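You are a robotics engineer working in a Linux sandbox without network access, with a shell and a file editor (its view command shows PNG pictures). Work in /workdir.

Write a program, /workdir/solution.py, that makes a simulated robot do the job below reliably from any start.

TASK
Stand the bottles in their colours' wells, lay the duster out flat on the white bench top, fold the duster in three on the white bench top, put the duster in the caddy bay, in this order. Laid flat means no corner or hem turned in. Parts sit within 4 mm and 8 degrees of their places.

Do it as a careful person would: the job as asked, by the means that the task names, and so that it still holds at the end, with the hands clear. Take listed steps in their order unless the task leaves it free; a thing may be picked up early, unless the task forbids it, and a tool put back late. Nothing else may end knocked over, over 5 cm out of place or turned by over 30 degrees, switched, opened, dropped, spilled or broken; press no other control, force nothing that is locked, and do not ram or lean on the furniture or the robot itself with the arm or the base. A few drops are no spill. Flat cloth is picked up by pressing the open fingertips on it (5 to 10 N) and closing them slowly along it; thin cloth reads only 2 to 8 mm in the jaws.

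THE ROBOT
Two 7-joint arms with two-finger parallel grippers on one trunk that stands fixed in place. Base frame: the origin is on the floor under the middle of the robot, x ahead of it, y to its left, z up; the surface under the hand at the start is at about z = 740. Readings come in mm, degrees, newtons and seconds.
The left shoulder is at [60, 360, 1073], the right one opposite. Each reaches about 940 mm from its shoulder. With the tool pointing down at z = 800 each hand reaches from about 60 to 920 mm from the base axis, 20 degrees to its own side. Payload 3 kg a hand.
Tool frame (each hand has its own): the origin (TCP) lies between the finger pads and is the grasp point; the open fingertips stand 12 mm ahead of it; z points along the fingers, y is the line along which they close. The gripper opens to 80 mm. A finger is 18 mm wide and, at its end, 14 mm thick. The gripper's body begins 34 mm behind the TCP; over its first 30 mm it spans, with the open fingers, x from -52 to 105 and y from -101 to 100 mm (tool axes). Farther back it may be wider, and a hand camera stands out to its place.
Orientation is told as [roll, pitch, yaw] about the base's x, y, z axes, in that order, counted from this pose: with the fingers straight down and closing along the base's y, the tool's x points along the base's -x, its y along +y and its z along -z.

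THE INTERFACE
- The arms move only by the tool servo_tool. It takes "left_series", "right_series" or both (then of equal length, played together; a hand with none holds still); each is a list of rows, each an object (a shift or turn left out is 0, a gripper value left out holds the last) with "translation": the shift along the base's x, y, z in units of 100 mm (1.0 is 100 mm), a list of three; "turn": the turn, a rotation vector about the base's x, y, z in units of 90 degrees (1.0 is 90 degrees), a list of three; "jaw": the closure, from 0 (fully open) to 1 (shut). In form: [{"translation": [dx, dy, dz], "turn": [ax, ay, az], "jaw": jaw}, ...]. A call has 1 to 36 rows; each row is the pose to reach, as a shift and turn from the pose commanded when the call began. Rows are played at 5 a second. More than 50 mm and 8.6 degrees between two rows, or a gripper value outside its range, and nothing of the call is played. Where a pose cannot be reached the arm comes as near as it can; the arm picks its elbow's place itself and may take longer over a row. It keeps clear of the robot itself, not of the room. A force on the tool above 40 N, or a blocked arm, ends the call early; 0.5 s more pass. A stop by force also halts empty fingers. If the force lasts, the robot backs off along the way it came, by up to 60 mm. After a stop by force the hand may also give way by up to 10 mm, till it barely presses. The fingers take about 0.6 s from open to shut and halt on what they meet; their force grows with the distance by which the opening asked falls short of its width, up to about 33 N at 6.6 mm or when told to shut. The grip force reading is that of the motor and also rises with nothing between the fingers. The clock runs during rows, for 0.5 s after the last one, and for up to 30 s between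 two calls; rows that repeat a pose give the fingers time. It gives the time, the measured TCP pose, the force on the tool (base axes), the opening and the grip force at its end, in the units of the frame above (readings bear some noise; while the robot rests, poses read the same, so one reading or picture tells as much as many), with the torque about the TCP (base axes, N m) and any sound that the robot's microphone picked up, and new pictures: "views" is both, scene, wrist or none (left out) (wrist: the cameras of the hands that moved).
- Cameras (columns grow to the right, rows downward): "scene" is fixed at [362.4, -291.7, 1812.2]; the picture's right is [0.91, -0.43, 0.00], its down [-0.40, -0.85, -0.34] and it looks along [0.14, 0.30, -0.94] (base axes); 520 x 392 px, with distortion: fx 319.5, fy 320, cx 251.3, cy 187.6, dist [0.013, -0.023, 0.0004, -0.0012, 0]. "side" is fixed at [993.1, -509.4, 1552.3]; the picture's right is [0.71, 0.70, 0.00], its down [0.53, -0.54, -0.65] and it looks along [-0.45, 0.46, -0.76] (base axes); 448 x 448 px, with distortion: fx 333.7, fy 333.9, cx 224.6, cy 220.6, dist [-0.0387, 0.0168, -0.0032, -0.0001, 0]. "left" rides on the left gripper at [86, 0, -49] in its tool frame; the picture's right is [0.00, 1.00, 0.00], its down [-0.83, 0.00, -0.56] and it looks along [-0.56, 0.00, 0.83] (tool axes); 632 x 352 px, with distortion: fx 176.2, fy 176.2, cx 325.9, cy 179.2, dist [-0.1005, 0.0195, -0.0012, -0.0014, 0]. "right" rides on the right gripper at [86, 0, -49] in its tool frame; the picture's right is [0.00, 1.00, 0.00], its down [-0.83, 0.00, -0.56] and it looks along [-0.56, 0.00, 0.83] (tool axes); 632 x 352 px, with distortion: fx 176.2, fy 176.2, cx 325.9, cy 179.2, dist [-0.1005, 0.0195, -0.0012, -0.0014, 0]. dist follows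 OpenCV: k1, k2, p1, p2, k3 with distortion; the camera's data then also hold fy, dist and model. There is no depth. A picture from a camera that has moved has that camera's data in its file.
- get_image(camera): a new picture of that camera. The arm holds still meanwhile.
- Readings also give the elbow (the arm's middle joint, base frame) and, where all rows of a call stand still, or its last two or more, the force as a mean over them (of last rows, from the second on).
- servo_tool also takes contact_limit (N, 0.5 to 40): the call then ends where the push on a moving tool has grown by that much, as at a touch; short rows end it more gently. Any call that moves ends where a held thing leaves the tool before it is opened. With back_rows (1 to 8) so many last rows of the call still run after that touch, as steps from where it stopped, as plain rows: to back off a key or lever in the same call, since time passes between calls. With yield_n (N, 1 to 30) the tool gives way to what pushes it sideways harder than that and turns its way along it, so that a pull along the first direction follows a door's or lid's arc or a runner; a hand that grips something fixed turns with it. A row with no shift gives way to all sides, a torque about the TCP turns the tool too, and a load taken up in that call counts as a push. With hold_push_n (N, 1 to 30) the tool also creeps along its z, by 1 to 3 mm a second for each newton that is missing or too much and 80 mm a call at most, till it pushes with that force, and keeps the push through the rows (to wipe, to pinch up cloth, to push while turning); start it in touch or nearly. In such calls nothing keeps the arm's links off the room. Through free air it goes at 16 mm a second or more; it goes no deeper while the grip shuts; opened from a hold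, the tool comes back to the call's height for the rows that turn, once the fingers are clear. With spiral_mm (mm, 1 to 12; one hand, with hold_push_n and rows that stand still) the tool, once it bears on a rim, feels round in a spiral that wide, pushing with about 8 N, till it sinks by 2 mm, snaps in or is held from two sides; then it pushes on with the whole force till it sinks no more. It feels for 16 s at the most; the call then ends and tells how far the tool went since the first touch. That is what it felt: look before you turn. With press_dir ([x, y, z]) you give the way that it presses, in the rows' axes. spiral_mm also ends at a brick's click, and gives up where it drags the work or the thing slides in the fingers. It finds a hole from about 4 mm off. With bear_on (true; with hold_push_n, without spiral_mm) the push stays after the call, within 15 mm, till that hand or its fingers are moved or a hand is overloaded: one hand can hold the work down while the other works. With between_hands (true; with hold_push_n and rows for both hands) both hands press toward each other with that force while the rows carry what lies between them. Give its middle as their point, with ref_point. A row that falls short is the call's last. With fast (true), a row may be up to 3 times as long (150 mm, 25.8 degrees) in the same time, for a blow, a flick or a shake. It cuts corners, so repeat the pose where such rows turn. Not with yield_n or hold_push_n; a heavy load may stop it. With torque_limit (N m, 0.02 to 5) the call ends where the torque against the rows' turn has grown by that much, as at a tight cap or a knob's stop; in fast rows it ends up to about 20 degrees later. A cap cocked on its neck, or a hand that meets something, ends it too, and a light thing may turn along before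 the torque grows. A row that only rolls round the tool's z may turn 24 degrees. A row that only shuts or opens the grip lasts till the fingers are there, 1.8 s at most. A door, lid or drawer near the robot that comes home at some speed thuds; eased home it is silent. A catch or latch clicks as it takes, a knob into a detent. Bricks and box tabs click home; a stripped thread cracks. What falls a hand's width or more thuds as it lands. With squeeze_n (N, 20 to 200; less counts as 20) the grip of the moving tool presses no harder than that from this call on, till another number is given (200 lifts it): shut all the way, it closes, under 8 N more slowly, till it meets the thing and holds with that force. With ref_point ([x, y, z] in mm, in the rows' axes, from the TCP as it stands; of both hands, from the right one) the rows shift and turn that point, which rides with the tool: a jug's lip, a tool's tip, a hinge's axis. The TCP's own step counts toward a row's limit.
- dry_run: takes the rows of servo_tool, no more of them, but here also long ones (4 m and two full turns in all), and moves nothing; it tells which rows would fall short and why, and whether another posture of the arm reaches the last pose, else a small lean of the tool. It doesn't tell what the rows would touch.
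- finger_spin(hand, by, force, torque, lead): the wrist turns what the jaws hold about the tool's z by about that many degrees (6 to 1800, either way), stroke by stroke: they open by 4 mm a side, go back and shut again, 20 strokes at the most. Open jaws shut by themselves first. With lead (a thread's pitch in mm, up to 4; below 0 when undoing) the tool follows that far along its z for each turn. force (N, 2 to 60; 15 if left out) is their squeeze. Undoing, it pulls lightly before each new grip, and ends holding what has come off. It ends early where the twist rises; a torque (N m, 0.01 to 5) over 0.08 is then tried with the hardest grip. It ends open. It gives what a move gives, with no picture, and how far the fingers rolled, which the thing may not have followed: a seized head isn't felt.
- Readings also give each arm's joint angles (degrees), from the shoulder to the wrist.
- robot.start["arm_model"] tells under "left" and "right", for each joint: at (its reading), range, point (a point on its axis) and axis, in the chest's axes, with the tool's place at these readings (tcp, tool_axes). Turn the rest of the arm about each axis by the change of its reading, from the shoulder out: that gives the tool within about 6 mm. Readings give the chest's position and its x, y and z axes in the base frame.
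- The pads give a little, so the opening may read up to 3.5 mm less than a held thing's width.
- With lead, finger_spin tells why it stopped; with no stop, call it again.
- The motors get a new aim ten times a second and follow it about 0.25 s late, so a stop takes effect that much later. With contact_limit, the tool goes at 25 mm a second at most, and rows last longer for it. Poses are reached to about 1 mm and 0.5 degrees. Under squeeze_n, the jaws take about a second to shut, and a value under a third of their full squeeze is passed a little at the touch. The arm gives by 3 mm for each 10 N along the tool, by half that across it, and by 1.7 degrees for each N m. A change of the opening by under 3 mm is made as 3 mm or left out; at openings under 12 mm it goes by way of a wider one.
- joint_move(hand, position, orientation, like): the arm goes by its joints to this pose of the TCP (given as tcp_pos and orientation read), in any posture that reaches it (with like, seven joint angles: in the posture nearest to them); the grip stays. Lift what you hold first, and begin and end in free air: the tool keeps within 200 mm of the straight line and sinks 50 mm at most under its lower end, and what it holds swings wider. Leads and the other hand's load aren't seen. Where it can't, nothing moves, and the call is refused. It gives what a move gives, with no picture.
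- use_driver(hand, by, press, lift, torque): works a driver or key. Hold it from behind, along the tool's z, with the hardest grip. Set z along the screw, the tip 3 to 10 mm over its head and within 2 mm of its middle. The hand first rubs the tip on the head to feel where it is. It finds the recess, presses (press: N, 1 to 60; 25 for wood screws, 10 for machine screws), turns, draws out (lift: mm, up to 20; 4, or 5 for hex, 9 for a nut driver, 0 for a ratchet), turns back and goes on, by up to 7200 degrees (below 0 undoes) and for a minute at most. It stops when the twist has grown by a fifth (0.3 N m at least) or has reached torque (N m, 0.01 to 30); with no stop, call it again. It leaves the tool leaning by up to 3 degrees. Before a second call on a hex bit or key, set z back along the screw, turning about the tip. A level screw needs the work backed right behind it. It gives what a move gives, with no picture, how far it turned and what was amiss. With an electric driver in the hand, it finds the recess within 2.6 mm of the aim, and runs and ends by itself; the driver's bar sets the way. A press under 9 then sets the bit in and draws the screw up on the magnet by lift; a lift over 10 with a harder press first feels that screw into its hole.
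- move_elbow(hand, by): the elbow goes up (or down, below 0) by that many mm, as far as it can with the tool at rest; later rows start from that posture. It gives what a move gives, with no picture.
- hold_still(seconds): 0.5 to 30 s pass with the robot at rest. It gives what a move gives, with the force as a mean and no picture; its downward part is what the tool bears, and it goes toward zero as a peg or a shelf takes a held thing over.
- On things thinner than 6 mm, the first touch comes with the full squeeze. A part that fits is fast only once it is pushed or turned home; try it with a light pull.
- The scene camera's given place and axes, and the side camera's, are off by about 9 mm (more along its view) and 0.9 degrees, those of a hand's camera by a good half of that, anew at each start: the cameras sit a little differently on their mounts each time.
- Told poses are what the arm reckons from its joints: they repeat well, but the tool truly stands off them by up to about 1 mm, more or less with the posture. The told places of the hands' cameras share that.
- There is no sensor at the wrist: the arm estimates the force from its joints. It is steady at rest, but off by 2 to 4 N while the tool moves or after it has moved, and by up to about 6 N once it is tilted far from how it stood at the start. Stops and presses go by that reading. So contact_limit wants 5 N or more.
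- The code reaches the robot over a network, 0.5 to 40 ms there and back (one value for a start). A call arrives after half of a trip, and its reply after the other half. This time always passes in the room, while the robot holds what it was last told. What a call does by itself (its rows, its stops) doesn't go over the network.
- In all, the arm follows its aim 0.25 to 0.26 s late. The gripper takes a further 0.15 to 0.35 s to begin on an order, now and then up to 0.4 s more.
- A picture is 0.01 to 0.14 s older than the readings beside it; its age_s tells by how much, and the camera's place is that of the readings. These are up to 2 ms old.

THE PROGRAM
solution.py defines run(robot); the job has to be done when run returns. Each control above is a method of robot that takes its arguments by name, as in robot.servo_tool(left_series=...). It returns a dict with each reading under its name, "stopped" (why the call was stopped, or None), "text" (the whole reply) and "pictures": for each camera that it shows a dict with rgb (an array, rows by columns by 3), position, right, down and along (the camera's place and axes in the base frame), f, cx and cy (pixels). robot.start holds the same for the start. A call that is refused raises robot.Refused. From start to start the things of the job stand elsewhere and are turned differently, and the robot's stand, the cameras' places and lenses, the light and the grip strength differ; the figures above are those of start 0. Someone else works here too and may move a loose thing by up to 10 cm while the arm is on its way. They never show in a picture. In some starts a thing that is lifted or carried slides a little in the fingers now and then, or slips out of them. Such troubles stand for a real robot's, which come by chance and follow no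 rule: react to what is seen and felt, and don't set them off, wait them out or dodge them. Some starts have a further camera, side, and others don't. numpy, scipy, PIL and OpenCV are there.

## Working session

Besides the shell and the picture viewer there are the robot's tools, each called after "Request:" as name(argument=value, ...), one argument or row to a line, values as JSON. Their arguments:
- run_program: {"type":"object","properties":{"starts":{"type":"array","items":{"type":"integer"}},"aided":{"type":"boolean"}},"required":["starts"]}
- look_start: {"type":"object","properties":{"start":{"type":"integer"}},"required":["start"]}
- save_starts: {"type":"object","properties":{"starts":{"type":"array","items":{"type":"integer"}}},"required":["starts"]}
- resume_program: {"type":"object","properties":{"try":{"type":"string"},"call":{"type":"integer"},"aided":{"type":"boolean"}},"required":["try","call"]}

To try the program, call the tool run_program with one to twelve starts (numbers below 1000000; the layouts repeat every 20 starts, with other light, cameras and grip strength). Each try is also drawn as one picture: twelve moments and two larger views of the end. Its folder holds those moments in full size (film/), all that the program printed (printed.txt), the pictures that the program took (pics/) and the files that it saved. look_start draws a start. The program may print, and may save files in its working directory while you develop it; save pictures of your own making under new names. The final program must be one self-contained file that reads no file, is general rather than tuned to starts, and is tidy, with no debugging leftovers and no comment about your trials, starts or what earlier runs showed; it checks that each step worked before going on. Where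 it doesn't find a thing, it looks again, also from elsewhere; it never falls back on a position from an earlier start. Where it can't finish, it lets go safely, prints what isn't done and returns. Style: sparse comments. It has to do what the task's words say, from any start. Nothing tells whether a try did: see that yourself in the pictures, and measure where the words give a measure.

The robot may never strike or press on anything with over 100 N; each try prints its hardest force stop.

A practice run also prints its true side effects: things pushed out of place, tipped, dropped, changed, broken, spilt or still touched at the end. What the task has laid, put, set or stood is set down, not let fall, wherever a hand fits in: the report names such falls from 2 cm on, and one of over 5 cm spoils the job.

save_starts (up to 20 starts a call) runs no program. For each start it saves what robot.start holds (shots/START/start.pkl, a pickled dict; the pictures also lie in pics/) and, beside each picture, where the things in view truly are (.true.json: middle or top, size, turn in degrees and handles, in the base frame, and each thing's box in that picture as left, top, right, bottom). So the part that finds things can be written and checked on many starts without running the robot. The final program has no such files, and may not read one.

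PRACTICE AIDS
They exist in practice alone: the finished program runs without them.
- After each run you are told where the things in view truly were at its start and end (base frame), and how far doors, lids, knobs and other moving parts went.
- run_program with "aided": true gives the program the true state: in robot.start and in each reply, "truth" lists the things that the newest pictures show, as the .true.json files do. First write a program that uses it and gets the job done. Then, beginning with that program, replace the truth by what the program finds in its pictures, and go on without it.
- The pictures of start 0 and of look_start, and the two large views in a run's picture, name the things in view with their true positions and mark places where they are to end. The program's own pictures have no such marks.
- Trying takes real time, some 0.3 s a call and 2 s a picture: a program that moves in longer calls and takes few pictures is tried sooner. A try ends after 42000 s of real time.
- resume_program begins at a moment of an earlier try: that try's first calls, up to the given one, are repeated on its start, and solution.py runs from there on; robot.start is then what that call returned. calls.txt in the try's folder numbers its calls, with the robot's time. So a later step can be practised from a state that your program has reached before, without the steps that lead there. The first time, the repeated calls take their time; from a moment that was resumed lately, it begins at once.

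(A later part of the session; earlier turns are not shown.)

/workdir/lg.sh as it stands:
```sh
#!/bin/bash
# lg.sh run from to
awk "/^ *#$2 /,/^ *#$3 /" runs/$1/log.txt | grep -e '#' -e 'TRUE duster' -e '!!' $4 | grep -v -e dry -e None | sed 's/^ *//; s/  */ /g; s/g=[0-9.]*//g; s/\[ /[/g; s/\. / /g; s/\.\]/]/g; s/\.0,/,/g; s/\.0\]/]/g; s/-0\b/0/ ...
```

```bash
cd /workdir && cat src/e_bottles.py
```

```text
class BottleWork:
    """Takes the bottles by their caps and stands them in their wells."""

    def __init__(self, arms, bench):
        self.arms, self.bench = arms, bench

    def seated(self, colour):
        bottle = self.bench.bottles[colour]
        return bool(bottle and bottle.upright() and bottle.at(0)[2] < CADDY_FLOOR + 12
                    and np.linalg.norm(bottle.at(40)[:2] - self.bench.caddy.well(colour)) < 14)

    def run(self):
        bench, tries = self.bench, dict.fromkeys(HUES, 0)
        while waiting := [colour for colour in HUES if not self.seated(colour) and tries[colour] < 15]:
            seen = [bench.bottles[colour] for colour in waiting if bench.bottles[colour]]
            if len(seen) < len(waiting):
                lost = next(colour for colour in waiting if not bench.bottles[colour])
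                tries[lost] += 5
                bench.survey(60 if tries[lost] % 2 else -50)
                continue
            bottle = min(seen, key=lambda b: (b.upright(), np.linalg.norm(b.cap[:2] - SHOULDER['right'])))
            tries[bottle.colour] += 1
            try:
                self.advance(bottle)
            except Retry:
                self.let_go()
                bench.survey()

    def advance(self, bottle):
        """Brings a bottle one step on: onto its foot, within the right hand's reach, or into its well."""
        arms, bench, colour = self.arms, self.bench, bottle.colour
        if not bottle.upright():
            return self.stand_up(bottle)
        well, yaw = bench.caddy.well(colour), self.free_yaw(bottle)
        if np.linalg.norm(bottle.cap[:2] - SHOULDER['right']) < 765:
            arms.park('left')
            for pitch in (0, 8, 16, -12, 24):
                over_well = [pose(well, z, 0, pitch) for z in (HOVER_Z + 20, CADDY_FLOOR + CAP_HEIGHT)]
                if arms.reaches({'right': self.approach('right', bottle.cap, yaw, pitch) + over_well}):
                    if self.pick('right', bottle, yaw, pitch):
                        self.insert(colour)
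                    return None
        return self.relay(bottle, bench.free_spot(bottle.cap[:2], 75, HANDS, colour, reach=700))

    def relay(self, bottle, spot):
        yaw = self.free_yaw(bottle)
        for hand in nearest_hands(bottle.cap):
            self.arms.park(OTHER[hand])
            for pitch in (0, -12, 12, -24, 24, -36):
                ends = [pose(xy, bottle.cap[2], yaw, pitch) for xy in (bottle.cap, spot)]
                if self.arms.reaches({hand: self.approach(hand, bottle.cap, yaw, pitch) + ends}):
                    if self.pick(hand, bottle, yaw, pitch):
                        self.set_down(hand, self.carry(hand, bottle.colour, spot, yaw))
                    return
        raise Retry

    def free_yaw(self, bottle):
        def room(yaw):
            fingers = bottle.cap[:2] + np.outer((-45, 45), toward(yaw + 90))
            return min([20] + [other.distance(fingers).min() for other in self.bench.bottles.values()
                               if other and other is not bottle])
        return max((0, 30, -30, 60, -60), key=room)

    def approach(self, hand, xy, yaw, pitch):
        """Waypoints to a place over the bottles; long ways lead past the leaflet on the robot's side."""
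        here, goal = self.arms.pose(hand), pose(xy, HOVER_Z, yaw, pitch)
        way = [self.arms.raised(hand, max(here[2], HOVER_Z))]
        if abs(goal[1] - here[1]) > 250:
            x = min(goal[0], self.bench.edge + 380)
            way.append(pose((x, goal[1] - 30 * np.sign(goal[1] - here[1])), HOVER_Z + 15, yaw, pitch))
        return way + [goal]

    def pick(self, hand, bottle, yaw, pitch):
        """Grips the cap; tells whether it did, or found that the bottle stands elsewhere by now."""
        arms, bench, colour = self.arms, self.bench, bottle.colour
        views = bench.look({hand: self.approach(hand, bottle.cap, yaw, pitch)}, opening=64)
        self.track(views)
        xy = bench.bottles[colour].cap[:2]
        seen = Bottle(colour, at_height(xy, bench.floor(xy) + CAP_HEIGHT)).fitted(views, STANDING)
        if seen.quality < 0.5:
            raise Retry
        bench.bottles[colour] = seen
        if np.linalg.norm(seen.cap[:2] - bottle.cap[:2]) > 12:
            return False
        grip = pose(seen.cap, seen.cap[2], yaw, pitch)
        arms.move({hand: grip + 43 * UP})
        if not arms.move({hand: grip}, step=5, contact_limit=8, rest=1, views='wrist'):
            raise Retry
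        seen = seen.fitted([bench.view(hand)], STANDING)
        if seen.quality < 0.5 or np.linalg.norm(seen.cap - grip[:3]) > 12:
            raise Retry
        if np.linalg.norm(seen.cap - arms.pose(hand)[:3]) > 1.5:
            arms.move({hand: pose(seen.cap, seen.cap[2], yaw, pitch)}, step=5)
        self.grip(hand, 27)
        return True

    def track(self, views):
        """Looks for the standing bottles that aren't in these views where they were."""
        for colour, bottle in self.bench.bottles.items():
            if bottle and bottle.upright() and not self.seated(colour):
                if bottle.fitted(views, STANDING, (1,)).quality < 0.5:
                    found = find_bottle(views, colour, Grid(bottle.cap[:2] - 150, bottle.cap[:2] + 150, 3.0))
                    if found and found.quality > 0.7:
                        self.bench.bottles[colour] = found

    def grip(self, hand, width):
        self.arms.stay([hand], opening=0, squeeze_n=200)
        if abs(self.arms.width(hand) - width) > 7:
            raise Retry

    def shift(self, hand, way, **options):
        if not self.arms.move({hand: way}, **options) or self.arms.width(hand) < 18:
            raise Retry

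    def carry(self, hand, colour, goal, yaw):
        """Carries the held bottle as low as the things in its way allow; gives it as it then hangs."""
        here = self.arms.pose(hand)
        for lift in (16, 72, 180):
            way = self.bench.route(hand, here[:2], goal, self.bench.clearance(lift, colour))
            if way is not None and (lift > 60 or self.bench.caddy.distance(here[:2]) > 0):
                break
        else:
            way = [here, goal]
        z = BENCH + CAP_HEIGHT + lift
        poses = [pose(here, z, *here[3:])] + [pose(xy, z, yaw, here[4]) for xy in way[1:]]
        self.shift(hand, poses, step=[20] + [32] * (len(way) - 1), rest=1, views='wrist')
        return self.in_hand(hand, colour)

    def in_hand(self, hand, colour):
        views, expected = [self.bench.view(hand)], Bottle(colour, self.arms.pose(hand)[:3])
        held = expected.fitted(views, (4, 4, 10, 10, 10), (5, 3, 2, 1))
        if held.quality < 0.5:
            raise Retry
        return held if held.lean() > 2 else expected.fitted(views, (3, 3, 8, 0, 0))

    def has_slid(self, hand, held):
        return held.lean() > 3 or np.linalg.norm(held.cap - self.arms.pose(hand)[:3]) > 4

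    def standing_pose(self, hand, held, foot):
        """The hand's pose in which the bottle that it holds stands upright on that foot."""
        here = self.arms.pose(hand)
        righting = Rotation.align_vectors([(0, 0, 1)], [held.axis])[0]
        yaw, pitch, roll = (righting * Rotation.from_euler('ZYX', here[3:], degrees=True)).as_euler('ZYX', degrees=True)
        return np.r_[foot + righting.apply(here[:3] - held.at(0)), wrist_yaw(hand, yaw), pitch, roll]

    def set_down(self, hand, held):
        foot = at_height(held.cap, BENCH)
        goal = self.standing_pose(hand, held, foot)
        self.shift(hand, goal + 7 * UP, step=20)
        self.arms.move({hand: goal - 7 * UP}, step=1.5, contact_limit=5)
        self.release(hand)
        self.bench.bottles[held.colour] = Bottle(held.colour, foot + (0, 0, CAP_HEIGHT))

    def release(self, hand):
        arms = self.arms
        arms.stay([hand], opening=min(max(arms.width(hand) + 22, 54), 80))
        here = arms.pose(hand)
        back = here - np.r_[45 * tool_axes(here)[:, 2], 0, 0, 0]
        arms.move({hand: [back, pose(back, max(back[2], HOVER_Z + 10), *here[3:])]}, step=25, rest=1)

    def let_go(self):
        """Lowers whatever is held till it bears, and takes the hands off it."""
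        arms = self.arms
        for hand in HANDS:
            if 8 < arms.width(hand) < 52:
                arms.move({hand: arms.raised(hand, BENCH + 22)}, step=2.5, contact_limit=5)
            if arms.pose(hand)[2] < TRAVEL_Z - 20:
                self.release(hand)

    def insert(self, colour):
        arms, bench, caddy, hand = self.arms, self.bench, self.bench.caddy, 'right'
        beside = bench.free_spot(caddy.place((caddy.wells[colour][0], CADDY_HALF[1] + 55)), 50, [hand], colour)
        if caddy.distance(arms.pose(hand)[:2]) > 70:
            held = self.carry(hand, colour, beside, 0)
            if self.has_slid(hand, held):
                return self.set_down(hand, held)
        for _ in range(3):
            held = self.carry(hand, colour, caddy.place(caddy.wells[colour] + (0, 85)), 0)
            views = [bench.view(hand)]
            well = fit_well(views, colour, caddy.well(colour))
            if well is None:
                caddy.follow(views)
                continue
            caddy.middle = caddy.middle + well - caddy.well(colour)
            goal, depth = self.standing_pose(hand, held, at_height(well, CADDY_FLOOR)), CADDY_TOP - CADDY_FLOOR
            over = goal + (depth + 14) * UP
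            self.shift(hand, [pose(held.cap, *over[2:]), over, over - 7 * UP], step=30)
            arms.move({hand: [goal + rise * UP for rise in (depth + 3, depth - 8, 10, -6)]},
                      step=(4, 2, 5, 1.6), contact_limit=7)
            if arms.width(hand) < 18:
                raise Retry
            if arms.pose(hand)[2] < goal[2] + 9:
                self.release(hand)
                standing = Bottle(colour, at_height(well, CADDY_FLOOR + CAP_HEIGHT))
                bench.bottles[colour] = standing.fitted([bench.view(hand)], (3, 3, 0, 0, 0))
                if bench.bottles[colour].quality < 0.35:
                    raise Retry
                return None
            self.shift(hand, over, step=15)
        self.set_down(hand, self.carry(hand, colour, beside, 0))
        raise Retry

    def stand_up(self, bottle):
        """Swings a fallen bottle up by its cap; where there is no room for that, it is laid elsewhere first."""
        arms, bench = self.arms, self.bench
        hand = nearest_hands(bottle.at(70))[0]
        arms.park(OTHER[hand])
        views = [bench.look({hand: self.approach(hand, bottle.at(70)[:2] + (0, side), 0, 10)}, opening=76)[0]
                 for side in (-50, 50)]
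        bottle = bench.bottles[bottle.colour] = bottle.fitted(views, LYING)
        if bottle.quality < 0.4:
            raise Retry
        if bottle.upright():
            return
        if not self.can_swing(hand, bottle, 0):
            self.lay_in_the_open(hand, bottle)
            return
        over, near, grip, *arc = self.swing(hand, bottle)
        bottle = bottle.fitted(bench.look({hand: [over, near]}, opening=64), (20, 20, 0, 20, 0))
        over, near, grip, *arc = self.swing(hand, bottle)
        if bottle.quality < 0.5 or not arms.move({hand: [near, grip]}, step=5, contact_limit=10):
            raise Retry
        self.grip(hand, 27)
        self.shift(hand, arc, step=20, rest=1, views='wrist')
        self.set_down(hand, self.in_hand(hand, bottle.colour))

    @staticmethod
    def swing(hand, bottle):
        yaw, along = wrist_yaw(hand, heading(bottle.axis)), unit(bottle.axis[:2])
        length = CAP_HEIGHT + 4
        way = [pose(bottle.at(length), z, yaw, 35) for z in (HOVER_Z, BENCH + 80, BENCH + BOTTLE_RADIUS + 1)]
        for angle in range(0, 91, 15):
            cos, sin = toward(angle)
            way.append(pose(bottle.at(0)[:2] + along * length * cos,
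                            BENCH + 12 + length * sin + BOTTLE_RADIUS * cos, yaw, 35 - angle))
        return way

    def can_swing(self, hand, bottle, margin):
        def clear(lift, heights, rooms):
            points = np.array([bottle.at(height)[:2] for height in heights])
            return (WORKSPACE.read(self.bench.obstacles(lift, bottle.colour), points) > np.add(rooms, margin)).all()

        level = max(bottle.at(0)[2], bottle.cap[2]) < BENCH + 33 and bottle.at(0)[0] > self.bench.edge + 50
        return (level and clear(0, (0, 80, 170), (40, 70, 95)) and clear(70, (-90, 0, 100, 260), (80, 105, 105, 50))
                and self.arms.reaches({hand: self.swing(hand, bottle)}))

    def lay_in_the_open(self, hand, bottle):
        arms, bench, colour, middle = self.arms, self.bench, bottle.colour, bottle.at(70)
        spots = [bench.free_spot(near, 140, [hand], colour, reach=680)
                 for near in (middle[:2], (bench.edge + 220, 0), (bench.edge + 250, 330))]
        places = (Bottle(colour, at_height(spot + 61 * toward(azimuth), BENCH + BOTTLE_RADIUS), (*toward(azimuth), 0))
                  for spot in spots for azimuth in (0, 45, -45, 90, -90, 135, -135, 180))
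        place = next((place for place in places if self.can_swing(hand, place, 8)), None)
        crowding = [other for other in bench.bottles.values() if other and other.upright() and (
            other.distance(middle[:2]) < 108 or (place is None and not self.seated(other.colour)))]
        if crowding and (self.seated(crowding[0].colour) or bench.caddy.distance(middle[:2]) < 30):
            return self.relay(crowding[0], bench.free_spot((bench.edge + 340, 150), 70, HANDS, crowding[0].colour))
        if crowding:
            return self.advance(crowding[0])
        for flip, sign in ((0, 1), (180, -1)) if place else ():
            rise = np.degrees(np.arcsin(bottle.axis[2]))
            grip = pose(middle, middle[2] + 4, wrist_yaw(hand, heading(bottle.axis) + flip), -sign * rise / 2)
            goal = pose(place.at(70), BENCH + BOTTLE_RADIUS + 4, wrist_yaw(hand, heading(place.axis) + flip), sign * rise / 2)
            over, beyond = (pose(end, HOVER_Z + 10, *end[3:]) for end in (grip, goal))
            if arms.reaches({hand: [over, grip, over, beyond, goal]}):
                arms.move({hand: over}, opening=76)
                arms.move({hand: grip}, step=5, contact_limit=10)
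                if arms.pose(hand)[2] > grip[2] + 8:
                    raise Retry
                self.grip(hand, 46)
                self.shift(hand, [over, beyond, goal + 30 * UP], step=30)
                arms.move({hand: goal - 8 * UP}, step=2, contact_limit=6)
                self.release(hand)
                bench.bottles[colour] = place
                return None
        raise Retry
```

```bash
cd /workdir && cat src/f_duster.py src/debug.py src/exp.py src/run_all.py src/run_bottles.py; cat dev/lib.py dev/looks.py dev/t9.py
```

```text
class DusterWork:
    """Lays the duster out by two corners, folds its near and far thirds in, and lays the strip in the bay."""

    # A pinch's way in each fold: travel, height and lean; the fingers open at the third point.
    FOLDS = (((25, 60, 0), (65, 72, 20), (108, 55, 35), (150, 60, 35), (150, 90, 0)),
             ((25, 60, 0), (70, 75, 20), (118, 57, 35), (160, 62, 35), (160, 90, 0)))

    def __init__(self, arms, bench):
        self.arms, self.bench = arms, bench
        self.duster = None
        self.near = WORKSPACE.xy[bench.cloth].mean(0)

    def spot(self):
        """The middle of the place where the duster is laid out."""
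        edge = self.bench.edge
        row = np.array([(np.clip(480, edge + 195, edge + 215), y) for y in range(-200, 201, 10)])
        cramped = np.maximum(255 - self.bench.caddy.distance(row), 0)
        return row[(20 * cramped + np.abs(row[:, 1])).argmin()]

    def look(self):
        arms, bench = self.arms, self.bench
        arms.park('left', *['right'] * arms.twisted('right'))
        for _ in range(3):
            way = [arms.raised('right', max(arms.pose('right')[2], 900)), pose(self.near + (0, 55), 965, 90, 20)]
            self.duster = Duster(bench.look({'right': way}, opening=80), self.near, bench.caddy)
            off, self.near = np.linalg.norm(self.duster.middle - self.near), self.duster.middle
            if off < 35:
                break
        return self.duster

    def grips(self, a, b, inset):
        """For each hand, its corner's index, the way along the side and the pose over it."""
        ends = sorted(((a, 1), (b, -1)), key=lambda end: -self.duster.outline[end[0], 1])
        grips = {}
        for hand, (index, way) in zip(HANDS, ends):
            xy, yaw = self.duster.hold(index, way, inset)
            grips[hand] = index, way, pose(xy, BENCH + 14, wrist_yaw(hand, yaw))
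        return grips

    def can_take(self, grips):
        places = {hand: place for hand, (_, _, place) in grips.items()}
        for place in places.values():
            body = place[:2] + [(x, y, 0) for x in (-30, 105) for y in (-100, 0, 100)] @ tool_axes(place).T[:, :2]
            if place[0] < self.bench.edge + 35 or self.bench.caddy.distance(body).min() < 5:
                return False
        return (np.linalg.norm((places['left'] - places['right'])[:2]) > 125
                and self.arms.reaches({hand: [place + 140 * UP, place] for hand, place in places.items()}))

    def take(self, grips, inset):
        arms, bench = self.arms, self.bench
        views = bench.look({hand: [place + 140 * UP, place + 70 * UP] for hand, (_, _, place) in grips.items()}, opening=PINCH)
        places = {}
        for view, (hand, (index, way, place)) in zip(views, grips.items()):
            close = Duster([view], place[:2], bench.caddy)
            gaps = np.linalg.norm(close.outline[close.corners] - self.duster.outline[index], axis=1)
            if not len(gaps) or gaps.min() > 35:
                raise Retry
            places[hand] = pose(close.hold(close.corners[gaps.argmin()], way, inset)[0], *place[2:]) if gaps.min() < 8 else place
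        self.pinch(places)
        return places

    def pinch(self, places):
        arms = self.arms
        if not arms.move({hand: [place + 45 * UP, place + 8 * UP] for hand, place in places.items()}, step=(15, 8)):
            raise Retry
        for _ in range(4):
            arms.stay(places, 6, hold_push_n=7)
            if all(arms.force(hand)[2] > 5 for hand in places):
                break
        arms.stay(places, opening=0, squeeze_n=40)
        self.carry({hand: arms.pose(hand) + 12 * UP for hand in places}, step=6)

    def carry(self, ways, **options):
        if not self.arms.move(ways, **options) or min(self.arms.width(hand) for hand in ways) < 1.2:
            raise Retry

    def release(self, hands, opening=40):
        self.arms.stay(hands, opening=opening)
        self.arms.move({hand: self.arms.pose(hand) + 60 * UP for hand in hands}, step=12)

    def let_go(self):
        arms = self.arms
        holding = [hand for hand in HANDS if 1.2 <= arms.width(hand) < 25]
        self.arms.move({hand: arms.raised(hand, BENCH + 30) for hand in holding}, step=15) if holding else None
        self.release(HANDS)

    def spread(self, grips, inset, overturn):
        """Lifts the duster by the ends of one side, draws that taut and trails it down onto the bench."""
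        arms, spot, sense = self.arms, self.spot(), grips['left' if overturn else 'right'][1]

        def apart():
            return np.linalg.norm((arms.pose('left') - arms.pose('right'))[:3])

        def abreast(span, *points):
            return {hand: [pose(spot + (sense * x, side * span / 2), BENCH + z, -90 * side, 0, -side * sense * lean)
                           for x, z, lean in points] for hand, side in zip(HANDS, (1, -1))}

        self.take(grips, inset)
        top = (-180, 280, 0)
        self.carry({hand: arms.pose(hand) + 50 * UP for hand in HANDS}, step=20)
        self.carry(abreast(apart() - 3, top), step=25, rest=2)
        taut = not arms.move(abreast(DUSTER_LENGTH - 32, top), step=1.5, contact_limit=5)
        span, self.near = apart() - 5 * taut, spot
        if overturn:
            self.carry(abreast(span, top, (55, 72, 20), (90, 55, 35)), step=(5, 18, 12))
            arms.stay(HANDS, opening=50)
            arms.move(abreast(span, (135, 60, 35), (135, 90, 0)), step=8)
        else:
            self.carry(abreast(span, top, (65, 55, 0), (105, 32, 0)), step=(5, 18, 12))
            self.release(HANDS, PINCH)

    def drag(self, corners):
        """Draws the duster by one corner toward where that corner would lie if it were laid out."""
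        arms, duster, spot = self.arms, self.duster, self.spot()
        index = max(corners, key=lambda k: (duster.outline[k] - duster.middle) @ (spot + (60, 0) - duster.middle))
        xy, yaw = duster.hold(index, 1, 8)
        outward = unit(xy - duster.middle)
        target = spot + np.clip(170 * outward, -115, 115)
        for hand in nearest_hands(xy):
            arms.park(OTHER[hand])
            for turn in sorted((wrist_yaw(hand, yaw), wrist_yaw(hand, yaw + 180)), key=abs):
                place, goal = pose(xy, BENCH + 14, turn), pose(target, BENCH + 30, turn)
                if arms.reaches({hand: [place + 140 * UP, place, goal]}):
                    arms.move({hand: [place + 140 * UP, place + 70 * UP]}, opening=PINCH)
                    self.pinch({hand: place})
                    self.carry({hand: goal}, step=15)
                    self.release([hand], PINCH)
                    self.near = target - 110 * outward
                    return
        raise Retry

    def smooth(self):
        """Sets the fingertips on the ends of the shorter diagonal and strokes them apart."""
        arms, duster = self.arms, self.duster
        tips = np.array([duster.corner(index, 1)[0] for index in duster.corners])
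        ends = sorted(min(tips[::2], tips[1::2], key=lambda pair: np.linalg.norm(pair[0] - pair[1])), key=lambda xy: -xy[1])
        slack = np.hypot(DUSTER_LENGTH, DUSTER_WIDTH) - np.linalg.norm(ends[0] - ends[1])
        inward = {hand: unit(b - a) for hand, a, b in zip(HANDS, ends, ends[::-1])}
        places = {hand: pose(tip + 28 * inward[hand], BENCH + 14, wrist_yaw(hand, heading(inward[hand])))
                  for hand, tip in zip(HANDS, ends)}
        if not arms.move({hand: [place + rise * UP for rise in (140, 40, 6)] for hand, place in places.items()},
                         step=(45, 45, 10), opening=4):
            raise Retry
        arms.stay(HANDS, 8, hold_push_n=4)
        stroke = np.clip(slack / 2 + 3, 4, 25)
        arms.move({hand: arms.pose(hand) - pose(stroke * inward[hand], 0) for hand in HANDS}, step=2, hold_push_n=4)
        arms.move({hand: arms.pose(hand) + 60 * UP for hand in HANDS}, step=12)

    def lay_flat(self):
        smoothed = missed = 0
        for _ in range(8):
            try:
                duster = self.look()
                creased = duster.creases().sum()
                if len(duster.corners) == 4 and duster.openness() > 0.85 and creased < 25:
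                    if not creased and duster.openness() > (0.975, 0.97, 0.96, 0.93)[smoothed]:
                        return
                    if smoothed < (1 if creased else 3):
                        smoothed += 1
                        self.smooth()
                        continue
                smoothed, overturn = 0, duster.turned_under()
                inset = (8 if overturn else 3) + 2 * missed
                sides = duster.sides()
                options = (self.grips(a, b, inset) for score, a, b in sides[:4] if score > sides[0][0] - 0.3)
                grips = next((grips for grips in options if self.can_take(grips)), None)
                if grips:
                    self.spread(grips, inset, overturn)
                else:
                    self.drag(sides[0][1:] if sides else duster.corners)
                missed = 0
            except Retry:
                missed += 1
                self.let_go()
        raise Failed('the duster could not be laid flat')

    def fold(self, stage):
        duster = self.duster
        ends = zip(duster.corners, np.roll(duster.corners, -1))
        a, b = (min, max)[stage](ends, key=lambda pair: duster.outline[list(pair), 0].sum())
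        inward = across(unit(duster.outline[b] - duster.outline[a]))
        grips = self.grips(a, b, 3)
        places = self.take(grips, 3)
        ways = {hand: [pose(place[:2] + travel * inward, BENCH + z, place[3], 0, -grips[hand][1] * lean)
                       for travel, z, lean in self.FOLDS[stage]] for hand, place in places.items()}
        self.carry({hand: way[:3] for hand, way in ways.items()}, step=9)
        self.arms.stay(HANDS, opening=50)
        self.arms.move({hand: way[3:] for hand, way in ways.items()}, step=8)
        self.near = self.near + inward * DUSTER_WIDTH / 6
        return self.look()

    def stow(self):
        arms, bench, duster, hand = self.arms, self.bench, self.duster, 'right'
        along = duster.long_axis * np.sign(duster.long_axis[1])
        place = pose(duster.middle - (duster.length / 2 - 22) * along, BENCH + 19, heading(along) - 90)
        arms.move({hand: [place + 140 * UP, place + 70 * UP]}, opening=50)
        self.pinch({hand: place})
        yaw = heading(bench.caddy.axes[0]) - 90
        way = [pose(bench.caddy.place((x, BAY_ROW)), BENCH + z, yaw) for x, z in ((120, 330), (120, 280), (-80, 60), (-108, 32))]
        self.carry({hand: [pose(duster.middle, BENCH + 330, place[3]), way[0]]}, step=20, rest=3)
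        self.carry({hand: way[1:]}, step=12)
        self.release([hand])
        self.near = bench.caddy.place((0, BAY_ROW))
        arms.move({hand: [arms.raised(hand, 960), pose(self.near + (50, 0), 960, 0, 20)]}, rest=2, opening=80)
        self.duster = Duster([bench.view('right')], self.near, bench.caddy, CADDY_FLOOR + 8)


import time, pickle, traceback, sys
np.set_printoptions(precision=1, suppress=True, linewidth=190)
LOG = open('log.txt', 'w')
def log(*a): print(*a, file=LOG, flush=True)
def fmt(x):
    if isinstance(x, Bottle): return f'<{x.colour} {x.cap} ax{(x.axis*57.3)[:2]} q={x.quality:.2f}>'
    if isinstance(x, np.ndarray): return str(x).replace('\n', '') if x.size < 40 else f'arr{x.shape}'
    if isinstance(x, (list, tuple)): return '[' + ','.join(fmt(y) for y in x[:9]) + ']'
    if isinstance(x, dict): return '{' + ','.join(f'{k}:{fmt(v)}' for k, v in x.items()) + '}'
    if isinstance(x, (float, np.floating)): return f'{x:.2f}'
    if isinstance(x, View): return 'V%s' % getattr(x, 'n', '')
    if hasattr(x, 'dbg'): return x.dbg()
    return str(x)[:40]
DEPTH = [0]; G = {}
def trace(cls, name, pre=True):
    f = getattr(cls, name) if cls else globals()[name]
    def w(*a, **k):
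        args = fmt(a[1:] if cls else a)
        if pre: log('  ' * DEPTH[0] + f'{name}{args}')
        DEPTH[0] += 1
        try: r = f(*a, **k)
        except (Retry, Failed) as e:
            if not hasattr(e, 'seen'):
                e.seen = 1; tb = traceback.extract_tb(e.__traceback__)[-1]; m = f'!! {type(e).__name__} {e} in {tb.name}:{tb.lineno} call {G["n"]}'; log(m); print(m)
            raise
        finally: DEPTH[0] -= 1
        if r is not None or not pre: log('  ' * DEPTH[0] + f'{name}{"" if pre else args} -> {fmt(r)}')
        return r
    if cls: setattr(cls, name, w)
    else: globals()[name] = w
class Spy:
    def __init__(s, robot): s.r = robot; s.start = robot.start; s.Refused = robot.Refused; G['n'] = G.get('n0', 0); G['spy'] = s; s.T = {}
    def __getattr__(s, name):
        def call(**k):
            r = getattr(s.r, name)(**k); G['n'] += 1
            if name == 'dry_run': log('  ' * DEPTH[0] + f'#{G["n"]} dry', {a: str(b)[:200] for a, b in r.items() if 'short' in a}); return r
            t = '  ' * DEPTH[0] + f'#{G["n"]} t={r.get("time")} '
            for h in HANDS:
                if h + '_series' in k: t += f'{h[0]}{len(k[h+"_series"])} {np.array(r[h+"_tcp_pos"])}{np.array(r[h+"_orientation"])[::-1].round()} F{np.array(r[h+"_contact_force"]).round()} w={r[h+"_gripper_width"]} q3={r[h+"_joint angles"][2]:.0f} '
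            extra = {a: str(b)[:150] for a, b in r.items() if a not in s.start and a not in ('text', 'stopped', 'truth', 'pictures') and 'mean' not in a and 'allow' not in a}
            log(t, (r['stopped'] or '')[:110], extra or '')
            if r['stopped'] and 'left the tool' in r['stopped']: print(t.strip(), 'SLIP')
            if r.get('pictures'):
                for th in r.get('truth', []):
                    key = th.get('own_corners') or [th.get('centre'), th.get('tilt')]
                    if s.T.get(th['name'], (None,))[0] != key and 'centre' in th: log('  ' * DEPTH[0] + '   TRUE', th['name'], th['centre'], th.get('tilt', ''), th.get('own_corners', ''), th.get('lies_open', ''), th.get('top_z', ''))
                    s.T[th['name']] = (key, th)
            return r
        return call
_view = Bench.view
def view(self, hand):
    v = _view(self, hand); v.n = f'{G["n"]}{hand[0]}'
    pickle.dump(({**v.picture, 'rgb': cv2.imencode('.png', v.picture['rgb'][..., ::-1])[1]}, v.hand_pose, self.arms.width(hand), self.mounts[hand], {k: t[1] for k, t in G['spy'].T.items()}), open(f'v{G["n"]:03d}{hand[0]}.pkl', 'wb'))
    return v
Bench.view = view
def save_state(bench, name='state.pkl'):
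    pickle.dump(dict(mounts=bench.mounts, edge=bench.edge, leaflet=bench.leaflet, caddy=bench.caddy.__dict__, n=G['n']), open(name, 'wb'))
for n in ('advance', 'pick', 'carry', 'in_hand', 'set_down', 'insert', 'stand_up', 'let_go', 'relay', 'lay_in_the_open', 'can_swing'): trace(BottleWork, n)
for n in ('survey', 'route', 'free_spot'): trace(Bench, n)
for n in ('fit_well', 'find_bottle', 'find_leaflet', 'find_edge', 'fit_mount'): trace(None, n, False)
trace(Caddy, 'follow')
def _dbg(s): return f'<D mid{s.middle} {s.length:.0f}x{s.width:.0f} ax{heading(s.long_axis):.0f} open={s.openness():.3f} nc={len(s.corners)} hem={s.hem.mean():.2f}>'
Duster.dbg = _dbg
for n in [n for n, f in vars(DusterWork).items() if callable(f) and n not in ('__init__', 'carry', 'spot', 'run')]: trace(DusterWork, n)
_look = DusterWork.look
def look(self, *a, **k):
    d = _look(self, *a, **k); t = G['spy'].T.get('duster', (0, {}))[1]
    print(f'L{G["n"]} {d.length:.0f}x{d.width:.0f} o={d.openness():.2f}/{t.get("lies_open")} nc={len(d.corners)}', end='; ')
    G.setdefault('looks', []).append((G['n'], d.middle)); pickle.dump(G['looks'], open('looks.pkl', 'wb'))
    return d
DusterWork.look = look
def _say(name, f):
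    g = getattr(DusterWork, name)
    def w(self, *a, **k):
        print(f(*a), end=' '); return g(self, *a, **k)
    setattr(DusterWork, name, w)
_say('spread', lambda *a: 'FLIP' if a[-1] else 'SAME'); _say('drag', lambda *a: 'DRAG'); _say('smooth', lambda *a: 'SMOOTH'); _say('fold', lambda *a: 'FOLD')
def resume(robot, run):
    S = pickle.load(open(f'/workdir/runs/{run}/state.pkl', 'rb'))
    arms = Arms(Spy(robot)); bench = Bench(arms)
    bench.mounts, bench.edge, bench.leaflet = S['mounts'], S['edge'], S['leaflet']
    bench.caddy = Caddy.__new__(Caddy); bench.caddy.__dict__ = S['caddy']
    bench.bottles = {c: Bottle(c, at_height(bench.caddy.well(c), CADDY_FLOOR + CAP_HEIGHT)) for c in HUES}
    bench.cloth = np.linalg.norm(WORKSPACE.xy - (bench.edge + 195, 30), axis=-1) < 100
    return arms, bench, DusterWork(arms, bench)
def dus(arms, tag='', cam='scene'):
    r = arms.robot.get_image(camera=cam)
    for t in r['truth']:
        if t['name'] == 'duster':
            print(tag, np.array(t['own_corners']).astype(int).tolist(), t['lies_open'], t['top_z']); return np.array(t['own_corners'])
def run(robot):
    t0 = time.time()
    arms = Arms(Spy(robot)); bench = Bench(arms)
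    try:
        bench.explore(); save_state(bench)
        work = BottleWork(arms, bench); work.run()
        arms.park(*HANDS); save_state(bench)
        print('seated', [int(work.seated(c)) for c in HUES], 'calls', G['n'], 'real', round(time.time() - t0))
        d = DusterWork(arms, bench); d.lay_flat(); d.fold(0); d.fold(1); d.stow()
        print(bench.caddy.local(d.duster.middle) - (0, BAY_ROW), d.duster.dbg())
        arms.park(*HANDS)
    except (Failed, Retry) as e: print('failed', e)
    print('real', round(time.time() - t0))
trace(Bottle, 'fitted', False)
def run(robot):
    t0 = time.time()
    arms = Arms(Spy(robot)); bench = Bench(arms)
    try:
        bench.explore(); save_state(bench)
        work = BottleWork(arms, bench); work.run()
        arms.park(*HANDS); save_state(bench)
        print('seated', [work.seated(c) for c in HUES], 'calls', G['n'], 'real', round(time.time() - t0))
    except Failed as e: print('failed', e)
import sys,glob,json,pickle,time,os
sys.path.insert(0,'/workdir')
exec(''.join(open(f).read() for f in sorted(glob.glob('/workdir/src/[a-z]_*.py'))))
from mont import mont
np.set_printoptions(precision=2,suppress=True,linewidth=190)
_s=pickle.load(open('/workdir/shots/3/start.pkl','rb'))
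def _mount():
    ts=[];Ms=[]
    for i in range(20):
        s=pickle.load(open(f'/workdir/shots/{i}/start.pkl','rb'))
        for h in HANDS:
            r,p,y=s[h+'_orientation']; R=tool_axes(np.r_[0,0,0,y,p,r]); pc=s['pictures'][h]
            ts.append((pc['position']-np.array(s[h+'_tcp_pos']))@R); Ms.append(np.array([pc[k] for k in('right','down','along')])@R)
    return np.mean(ts,0),np.mean(Ms,0)
MT,MA=_mount()
def loadpic(f):
    j=json.load(open(f[:-4]+'.json')); j['rgb']=cv2.imread(f)[...,::-1].copy(); j['position']=np.array(j['position']); return j
def hand_pose(pc):
    A=np.array([pc[k] for k in('right','down','along')]); R=A.T@MA
    return np.r_[pc['position']-R@MT, Rotation.from_matrix(R@np.diag([-1.,1,-1])).as_euler('ZYX',degrees=True)]
def files(run,h): return sorted(glob.glob(f'/workdir/runs/{run}/pics/*_{h}.png'))
def view(f,m=np.zeros(6),opening=80):
    pc=loadpic(f); return View(pc,hand_pose(pc),opening,m)
def views(run,h):
    V=[view(f) for f in files(run,h)]; pads=find_pads(V[:4])
    m=least_squares(lambda m:mount_error(V[0],pads,m),np.zeros(6)).x
    return [view(f,m) for f in files(run,h)],pads,m
NAMES=dict(blue='glass cleaner bottle',red='bath cleaner bottle',yellow='wood polish bottle',green='air freshener bottle')
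def truth(st):
    T={}
    for f in glob.glob(f'/workdir/shots/{st%20}/pics/*.true.json'): T.update({t['name']:t for t in json.load(open(f))['things']})
    for f in glob.glob(f'/workdir/runs/019_start{st%20+20}/truth2.pkl'): T={**pickle.load(open(f,'rb')),**T}
    return T
def load(run,name):
    pc,hp,w,m,T=pickle.load(open(glob.glob(f'/workdir/runs/{run}/v{name}.pkl')[0],'rb'))
    pc['rgb']=cv2.imdecode(pc['rgb'],1)[...,::-1].copy(); v=View(pc,hp,w,m); v.T=T; return v
def rundirs(n,*sts): return [os.path.basename(f) for f in sorted(glob.glob(f'/workdir/runs/{int(n):03d}_*')) if not sts or f.split('start')[-1] in sts]
from t9 import *
# looks.py run scale cols slice [starts]
sc=float(sys.argv[2]); cols=int(sys.argv[3]); ims=[];labs=[]
for n in sys.argv[1].split(','):
 for run in rundirs(n,*sys.argv[5:]):
    try: L=eval("pickle.load(open(f'/workdir/runs/{run}/looks.pkl','rb'))["+sys.argv[4]+"]")
    except FileNotFoundError: continue
    for k,mid in L:
        v=load(run,f'{k:03d}r'); d=Duster([v],mid,FarCaddy())
        ims.append(draw(d,v,half=165,cell=1/sc)); labs.append(f'{run[9:]}:{k} {v.T.get("duster",{}).get("lies_open")}')
mont(ims,'../v/a.png',cols,1,labs)
from lib import *
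def draw(d,v,z=743,half=170,cell=1.0):
    g=Grid(d.middle-half,d.middle+half,cell)
    im=np.dstack([v.sample(v.picture['rgb'][...,k].astype(np.float32),at_height(g.xy,z)) for k in (2,1,0)])
    im=np.clip(np.nan_to_num(im)*1.2,0,255).astype(np.uint8)
    px=lambda p:tuple(((p[:2]-g.low)/g.cell)[::-1].round().astype(int))
    for p in d.outline[d.creases()]: cv2.circle(im,px(p),1,(255,0,0),-1)
    for i in d.corners: cv2.circle(im,px(d.corner(i,1)[0]),4,(0,0,0),1)
    S=d.sides()
    if 0: cv2.line(im,px(d.outline[S[0][1]]),px(d.outline[S[0][2]]),(255,0,255),1)
    return im[::-1,::-1].copy()
class FarCaddy:
    def distance(s,xy): return np.full(xy.shape[:-1],99.)
    def local(s,xy): return xy
if __name__=='__main__':
  ims=[];labs=[]
  for st in range(20,30):
    V,pads,m=views(f'019_start{st}','right')
    t=truth(st)['duster']; C=np.array(t['own_corners']); c=np.array(t['centre'])
    t0=time.time(); d=Duster(V[-2:-1],c[:2],FarCaddy()); t0=time.time()-t0
    tips=np.array([d.corner(i,1)[0] for i in d.corners]); k=np.linalg.norm(tips-C[1,:2],axis=1).argmin()
    print(st,round(t0,2),cv2.contourArea(d.polygon,True)>0,round(d.openness(),2),t['lies_open'],tips[k]-C[1,:2],[(round(float(s),1),int((b-a)%len(d.outline))) for s,a,b in d.sides()[:3]])
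    ims.append(draw(d,V[-2],half=150)); labs.append(str(st))
  mont(ims,'../v/a.png',5,1,labs)
```

```bash
cd /workdir && cat runs/030_start47/printed.txt | cut -c1-1500; echo; ./lg.sh 030_start47 122 160 "-e take -e pinch -e drag -e spread" | head -60
```

```text
seated [1, 1, 1, 1] calls 115 real 271
L116 222x202 o=0.49/0.49 nc=4; DRAG L133 259x243 o=0.73/0.71 nc=3; FLIP !! Retry  in carry:1121 call 139
L145 263x238 o=0.72/0.71 nc=3; FLIP !! Retry  in carry:1121 call 151
L157 263x236 o=0.72/0.71 nc=3; FLIP !! Retry  in carry:1121 call 164
L170 265x236 o=0.72/0.72 nc=3; FLIP !! Retry  in carry:1121 call 176
L182 261x235 o=0.72/0.72 nc=3; FLIP !! Retry  in carry:1121 call 189
L194 261x236 o=0.72/0.72 nc=3; FLIP L208 270x212 o=0.85/0.83 nc=4; SAME !! Failed the duster could not be laid flat in lay_flat:1221 call 220
failed the duster could not be laid flat
real 814

#123 t=230.6 l13 [486.6 97.4 823.7][82 0 0] F[-2 1 1] w=29.6 q3=10 
pinch[{left:[486.7 97.2 754 81.6 0 0 ]}]
#124 t=232.5 l7 [486.7 96.6 762.4][82 0 0] F[1 0 -1] w=29.6 q3=0 
#125 t=234.2 l6 [486.6 97.1 755.3][82 0 0] F[-2 2 8] w=29.6 q3=0 
#126 t=239.8 l1 [487.1 97 755.7][82 0 0] F[0 1 5] w=4.0 q3=0 
#127 t=240.7 l2 [486.5 97.6 764.6][82 0 0] F[1 2 -2] w=3.2 q3=-2 
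#128 t=243.4 l11 [595 -21.9 770.2][82 0 0] F[1 3 0] w=3.2 q3=-10 
#129 t=244.3 l1 [595 -22 770.3][82 0 0] F[1 3 -1] w=30.0 q3=-10 
#130 t=245.8 l5 [594.8 -21.6 829.8][82 0 0] F[0 2 -3] w=30.0 q3=-12 
#131 t=249.7 l17 [429.2 459.9 1080.9][0 0 0] F[1 0 -1] w=30.0 q3=-40 
#132 t=253.4 r16 [502.2 93.3 965 ][90 20 0] F[0 -2 -1] w=80.0 q3=21 
TRUE duster [488, 66, 749] [[519, 70, 745], [613, -28, 742], [353, -32, 742], [397, 207, 742]] 0.71 776.0
#133 t=254.8 r4 [488.6 135.4 965.3][90 20 0] F[-1 -2 -1] w=80.0 q3=22 
can_take[{left:[267,-1,[591.6 -16.1 754 -148.6 0 0 ]],right:[2,1,[369.2 -10.8 754 -2.4 0 0 ]]}]
can_take -> True
spread[{left:[267,-1,[591.6 -16.1 754 -148.6 0 0 ]],right:[2,1,[369.2 -10.8 754 -2.4 0 0 ]]},8,True]
take[{left:[267,-1,[591.6 -16.1 754 -148.6 0 0 ]],right:[2,1,[369.2 -10.8 754 -2.4 0 0 ]]},8]
#135 t=261.3 l24 [592 -16.5 824.2][-149 0 0] F[0 2 -1] w=30.0 q3=-105 r24 [369.1 -10.8 824.1][-3 0 0] F[-1 0 0] w=29.8 q3=14 
pinch[{left:[593.3 -12.9 754 -148.6 0 0 ],right:[370.5 -11.1 754 -2.4 0 0 ]}]
#136 t=263.5 l7 [592.9 -12.7 762.8][-149 0 0] F[1 1 1] w=30.0 q3=-109 r7 [371.1 -10.7 762.7][-2 0 0] F[-1 -1 1] w=29.8 q3=8 
#137 t=265.2 l6 [593.9 -13.1 759.3][-149 0 0] F[0 2 6] w=30.4 q3=-109 r6 [371 -10.6 755.6][-2 0 0] F[-1 0 6] w=29.8 q3=8 
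#138 t=267.1 l1 [594.1 -13 759.2][-149 0 0] F[0 2 6] w=0.0 q3=-109 r1 [370.9 -10.4 755.7][-2 0 0] F[0 0 5] w=3.6 q3=8 
#139 t=268.0 l2 [593.6 -12.4 767.8][-149 0 0] F[1 2 -1] w=0.0 q3=-109 r2 [370.4 -10.7 764.6][-2 0 0] F[0 1 0] w=3.6 q3=9 
!! Retry in carry:1121 call 139
#140 t=268.7 r1 [370.4 -10.6 770.4][-2 0 0] F[0 -1 -1] w=3.6 q3=9 
#141 t=269.8 l1 [593.6 -12.5 767.7][-149 0 0] F[1 2 -1] w=40.0 q3=-109 r1 [370.4 -10.6 770.4][-2 0 0] F[0 -1 -1] w=39.6 q3=9 
#142 t=271.4 l5 [593.5 -12.4 828 ][-149 0 0] F[1 1 -2] w=40.0 q3=-104 r5 [370.8 -11.1 830.5][-2 0 0] F[1 -1 0] w=39.6 q3=14 
#143 t=276.9 l25 [430.2 459.7 1079.3][0 0 0] F[2 0 -2] w=40.0 q3=-58 
#144 t=279.4 
#145 t=283.3 r17 [488.9 136.1 964.6][90 20 0] F[-1 -1 -1] w=79.6 q3=22 
TRUE duster [490, 52, 748] [[524, 58, 744], [615, -32, 742], [353, -43, 742], [402, 192, 742]] 0.71 776.0
can_take[{left:[282,-1,[592.3 -17.8 754 -151.4 0 0 ]],right:[16,1,[368.1 -17.9 754 -2.1 0 0 ]]}]
can_take -> True
spread[{left:[282,-1,[592.3 -17.8 754 -151.4 0 0 ]],right:[16,1,[368.1 -17.9 754 -2.1 0 0 ]]},10,True]
take[{left:[282,-1,[592.3 -17.8 754 -151.4 0 0 ]],right:[16,1,[368.1 -17.9 754 -2.1 0 0 ]]},10]
#147 t=290.8 l25 [592.3 -17.6 824.1][-151 0 0] F[0 0 -2] w=30.0 q3=-106 r25 [368.3 -18 824.5][-2 0 0] F[-2 -1 1] w=29.6 q3=14 
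pinch[{left:[594.8 -14.6 754 -151.4 0 0 ],right:[369.3 -18.1 754 -2.1 0 0 ]}]
#148 t=292.9 l7 [594.9 -14.7 762.5][-151 0 0] F[1 0 2] w=30.0 q3=-111 r7 [369.4 -17.8 762 ][-2 0 0] F[0 1 1] w=29.6 q3=8 
#149 t=294.6 l6 [595.2 -14.5 759.4][-151 0 0] F[2 0 7] w=29.8 q3=-111 r6 [369.8 -17.8 755.4][-2 0 0] F[0 0 9] w=29.6 q3=8 
#150 t=300.1 l1 [594.7 -14.9 759.5][-151 0 0] F[0 2 5] w=0.8 q3=-111 r1 [369.4 -17.5 755.3][-2 0 0] F[0 -1 8] w=3.8 q3=8 
#151 t=301.1 l2 [594.3 -15 768.7][-151 0 0] F[1 0 -2] w=0.6 q3=-110 r2 [369 -18.4 763.8][-2 0 0] F[0 -1 -1] w=3.6 q3=9 
!! Retry in carry:1121 call 151
#152 t=301.8 r1 [369.2 -18.7 770.5][-2 0 0] F[-1 -2 0] w=3.6 q3=10 
#153 t=302.9 l1 [594.4 -15 768.6][-151 0 0] F[1 0 -2] w=39.6 q3=-110 r1 [369.2 -18.7 770.5][-2 0 0] F[-1 0 0] w=39.6 q3=10 
#154 t=304.4 l5 [594.5 -14.4 828.9][-151 0 0] F[-1 1 -4] w=39.6 q3=-106 r5 [369 -18.8 830.5][-2 0 0] F[0 0 -2] w=39.6 q3=15 
#155 t=310.1 l26 [429.9 459.8 1080.3][0 0 0] F[2 -1 -1] w=39.6 q3=-57 
#156 t=312.6 
#157 t=316.5 r17 [491.8 120.6 964.7][90 20 0] F[-1 0 -1] w=79.6 q3=23 
TRUE duster [489, 45, 748] [[525, 52, 744], [615, -40, 742], [354, -52, 742], [398, 182, 742]] 0.71 777.0
can_take[{left:[279,-1,[593.4 -21.5 754 -156.9 0 0 ]],right:[16,1,[368.3 -24.5 754 0.8 0 0 ]]}]
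can_take -> True
spread[{left:[279,-1,[593.4 -21.5 754 -156.9 0 0 ]],right:[16,1,[368.3 -24.5 754 0.8 0 0 ]]},12,True]
take[{left:[279,-1,[593.4 -21.5 754 -156.9 0 0 ]],right:[16,1,[368.3 -24.5 754 0.8 0 0 ]]},12]
#159 t=323.9 l25 [593.5 -21.9 823.7][-157 0 0] F[-1 0 -1] w=29.6 q3=-106 r25 [368.2 -24.9 824 ][-1 0 0] F[-1 -2 2] w=30.4 q3=16 
pinch[{left:[595.1 -18.6 754 -156.9 0 0 ],right:[369.1 -25.4 754 0.8 0 0 ]}]
#160 t=326.1 l7 [594.9 -18.5 762.3][-157 0 0] F[1 1 1] w=29.6 q3=-111 r7 [369.4 -25.4 762.2][-1 0 0] F[0 0 2] w=30.4 q3=9 
```

```bash
cd /workdir && grep -h -B3 -A1 -i -e 'force on the tool' -e 'overload' -e 'blocked' runs/030_start44/log.txt runs/030_start43/log.txt | cut -c1-260 | head -50
```

```text
    carry -> <blue [444.5 224.4 883.7] ax[0. 0.] q=0.90>
    set_down[left,<blue [444.5 224.4 883.7] ax[0. 0.] q=0.90>]
      #16 t=39.2 l1 [444.4 224.4 880.7][-0.  0. -0.] F[-2.  0. -2.] w=26.7 q3=9   
      #17 t=41.2 l10 [443.8 224.6 874.5][-0.  0. -0.] F[-3. -1. -3.] w=26.7 q3=9  stopped in row 7 (left hand): the force on the tool changed by as much as was asked; the commanded pose now li {'stopped in row 7 (left hand)': "the force on the tool changed by 
      #18 t=42.3 l1 [443.9 224.6 874.6][-0.  0. -0.] F[-3. -2. -0.] w=53.7 q3=9   
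--
    carry -> <blue [ 689.7 -387.5  941. ] ax[0. 0.] q=0.83>
    fit_well[[V27r],blue,[ 690.5 -473.2]] -> [ 690.4 -473.1]
    #28 t=65.9 r5 [ 690.2 -473.9  934.4][0. 0. 0.] F[-1. -3. -3.] w=26.7 q3=14   
    #29 t=71.2 r24 [ 690.6 -472.6  877.6][-0.  0.  0.] F[-0. -2. -3.] w=26.7 q3=15  stopped in row 24 (right hand): the force on the tool changed by as much as was asked; the commanded pose now  {'stopped in row 24 (right hand)': "the force on the tool changed
    #30 t=72.3 r1 [ 690.6 -472.6  877.7][-0.  0.  0.] F[ 0. -2. -1.] w=53.7 q3=15   
--
    carry -> <red [598.4 -83.7 881.9] ax[0. 0.] q=0.87>
    set_down[left,<red [598.4 -83.7 881.9] ax[0. 0.] q=0.87>]
      #41 t=89.4 l1 [599.5 -83.4 881. ][-0.  0. -0.] F[-1. -0. -3.] w=26.6 q3=6   
      #42 t=91.5 l10 [599.7 -83.5 874.6][-0.  0. -0.] F[-1.  1. -2.] w=26.6 q3=6  stopped in row 8 (left hand): the force on the tool changed by as much as was asked; the commanded pose now li {'stopped in row 8 (left hand)': "the force on the tool changed by 
      #43 t=92.8 l1 [599.8 -83.5 874.6][-0.  0. -0.] F[-1.  1.  1.] w=54.4 q3=6   
--
    carry -> <red [ 613.4 -388.1  940.3] ax[0. 0.] q=0.87>
    fit_well[[V52r],red,[ 613.3 -473.2]] -> [ 612.8 -473.1]
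    #53 t=113.3 r5 [ 612.1 -473.6  934.1][-0.  0.  0.] F[-1. -4. -3.] w=26.4 q3=27   
    #54 t=118.7 r24 [ 613.  -473.   877.6][-0. -0.  0.] F[-0. -2. -1.] w=26.4 q3=24  stopped in row 24 (right hand): the force on the tool changed by as much as was asked; the commanded pose now  {'stopped in row 24 (right hand)': "the force on the tool change
    #55 t=119.8 r1 [ 613.  -472.9  877.6][-0. -0.  0.] F[-0. -2. -0.] w=54.4 q3=24   
--
    carry -> <yellow [599.  -83.5 883.3] ax[0. 0.] q=0.85>
    set_down[left,<yellow [599.  -83.5 883.3] ax[0. 0.] q=0.85>]
      #65 t=136.7 l1 [599.5 -83.3 879.9][-0.  0.  0.] F[-1. -1. -2.] w=26.7 q3=-4   
      #66 t=138.7 l10 [599.7 -83.2 874.5][-0.  0.  0.] F[-1. -0. -1.] w=26.7 q3=-4  stopped in row 8 (left hand): the force on the tool changed by as much as was asked; the commanded pose now li {'stopped in row 8 (left hand)': "the force on the tool changed b
      #67 t=139.8 l1 [599.7 -83.3 874.6][-0.  0.  0.] F[-1. -0.  1.] w=53.7 q3=-4   
--
    carry -> <yellow [ 535.3 -388.1  940.8] ax[0. 0.] q=0.85>
    fit_well[[V76r],yellow,[ 535.5 -473.1]] -> [ 536.1 -473.2]
    #77 t=160.4 r5 [ 536.6 -473.2  934.1][-0.  0.  0.] F[-1. -2. -2.] w=26.7 q3=33   
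    #78 t=165.9 r25 [ 536.4 -473.6  877.4][-0.  0.  0.] F[-0. -3. -3.] w=26.7 q3=36  stopped in row 25 (right hand): the force on the tool changed by as much as was asked; the commanded pose now  {'stopped in row 25 (right hand)': "the force on the tool change
    #79 t=167.0 r1 [ 536.4 -473.6  877.4][-0.  0.  0.] F[ 0. -3. -0.] w=53.7 q3=36   
--
    carry -> <green [442.5 223.9 883.2] ax[0. 0.] q=0.92>
    set_down[left,<green [442.5 223.9 883.2] ax[0. 0.] q=0.92>]
      #90 t=183.2 l1 [444.2 224.3 880.4][-0.  0.  0.] F[-1. -2. -2.] w=26.7 q3=-24   
      #91 t=185.2 l9 [443.3 223.8 874.4][-0.  0.  0.] F[-2.  1. -2.] w=26.7 q3=-24  stopped in row 7 (left hand): the force on the tool changed by as much as was asked; the commanded pose now li {'stopped in row 7 (left hand)': "the force on the tool changed b
      #92 t=186.3 l1 [443.3 223.8 874.5][-0.  0.  0.] F[-2.  0.  0.] w=53.7 q3=-24   
--
    carry -> <green [ 461.5 -232.   880.9] ax[0. 0.] q=0.89>
    set_down[right,<green [ 461.5 -232.   880.9] ax[0. 0.] q=0.89>]
      #101 t=206.2 r1 [ 459.5 -231.9  883.2][0. 0. 0.] F[-0. -2. -3.] w=26.7 q3=92   
      #102 t=208.5 r10 [ 459.9 -231.5  873.7][0. 0. 0.] F[ 0. -3. -1.] w=26.7 q3=96  stopped in row 9 (right hand): the force on the tool changed by as much as was asked; the commanded pose now l {'stopped in row 9 (right hand)': "the force on the tool changed
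      #103 t=209.6 r1 [ 460.1 -231.5  873.7][0. 0. 0.] F[ 1. -2.  1.] w=53.7 q3=96   
--
    carry -> <green [ 459.4 -388.3  938.1] ax[0. 0.] q=0.90>
    fit_well[[V110r],green,[ 459.1 -473.3]] -> [ 458.3 -473.7]
```

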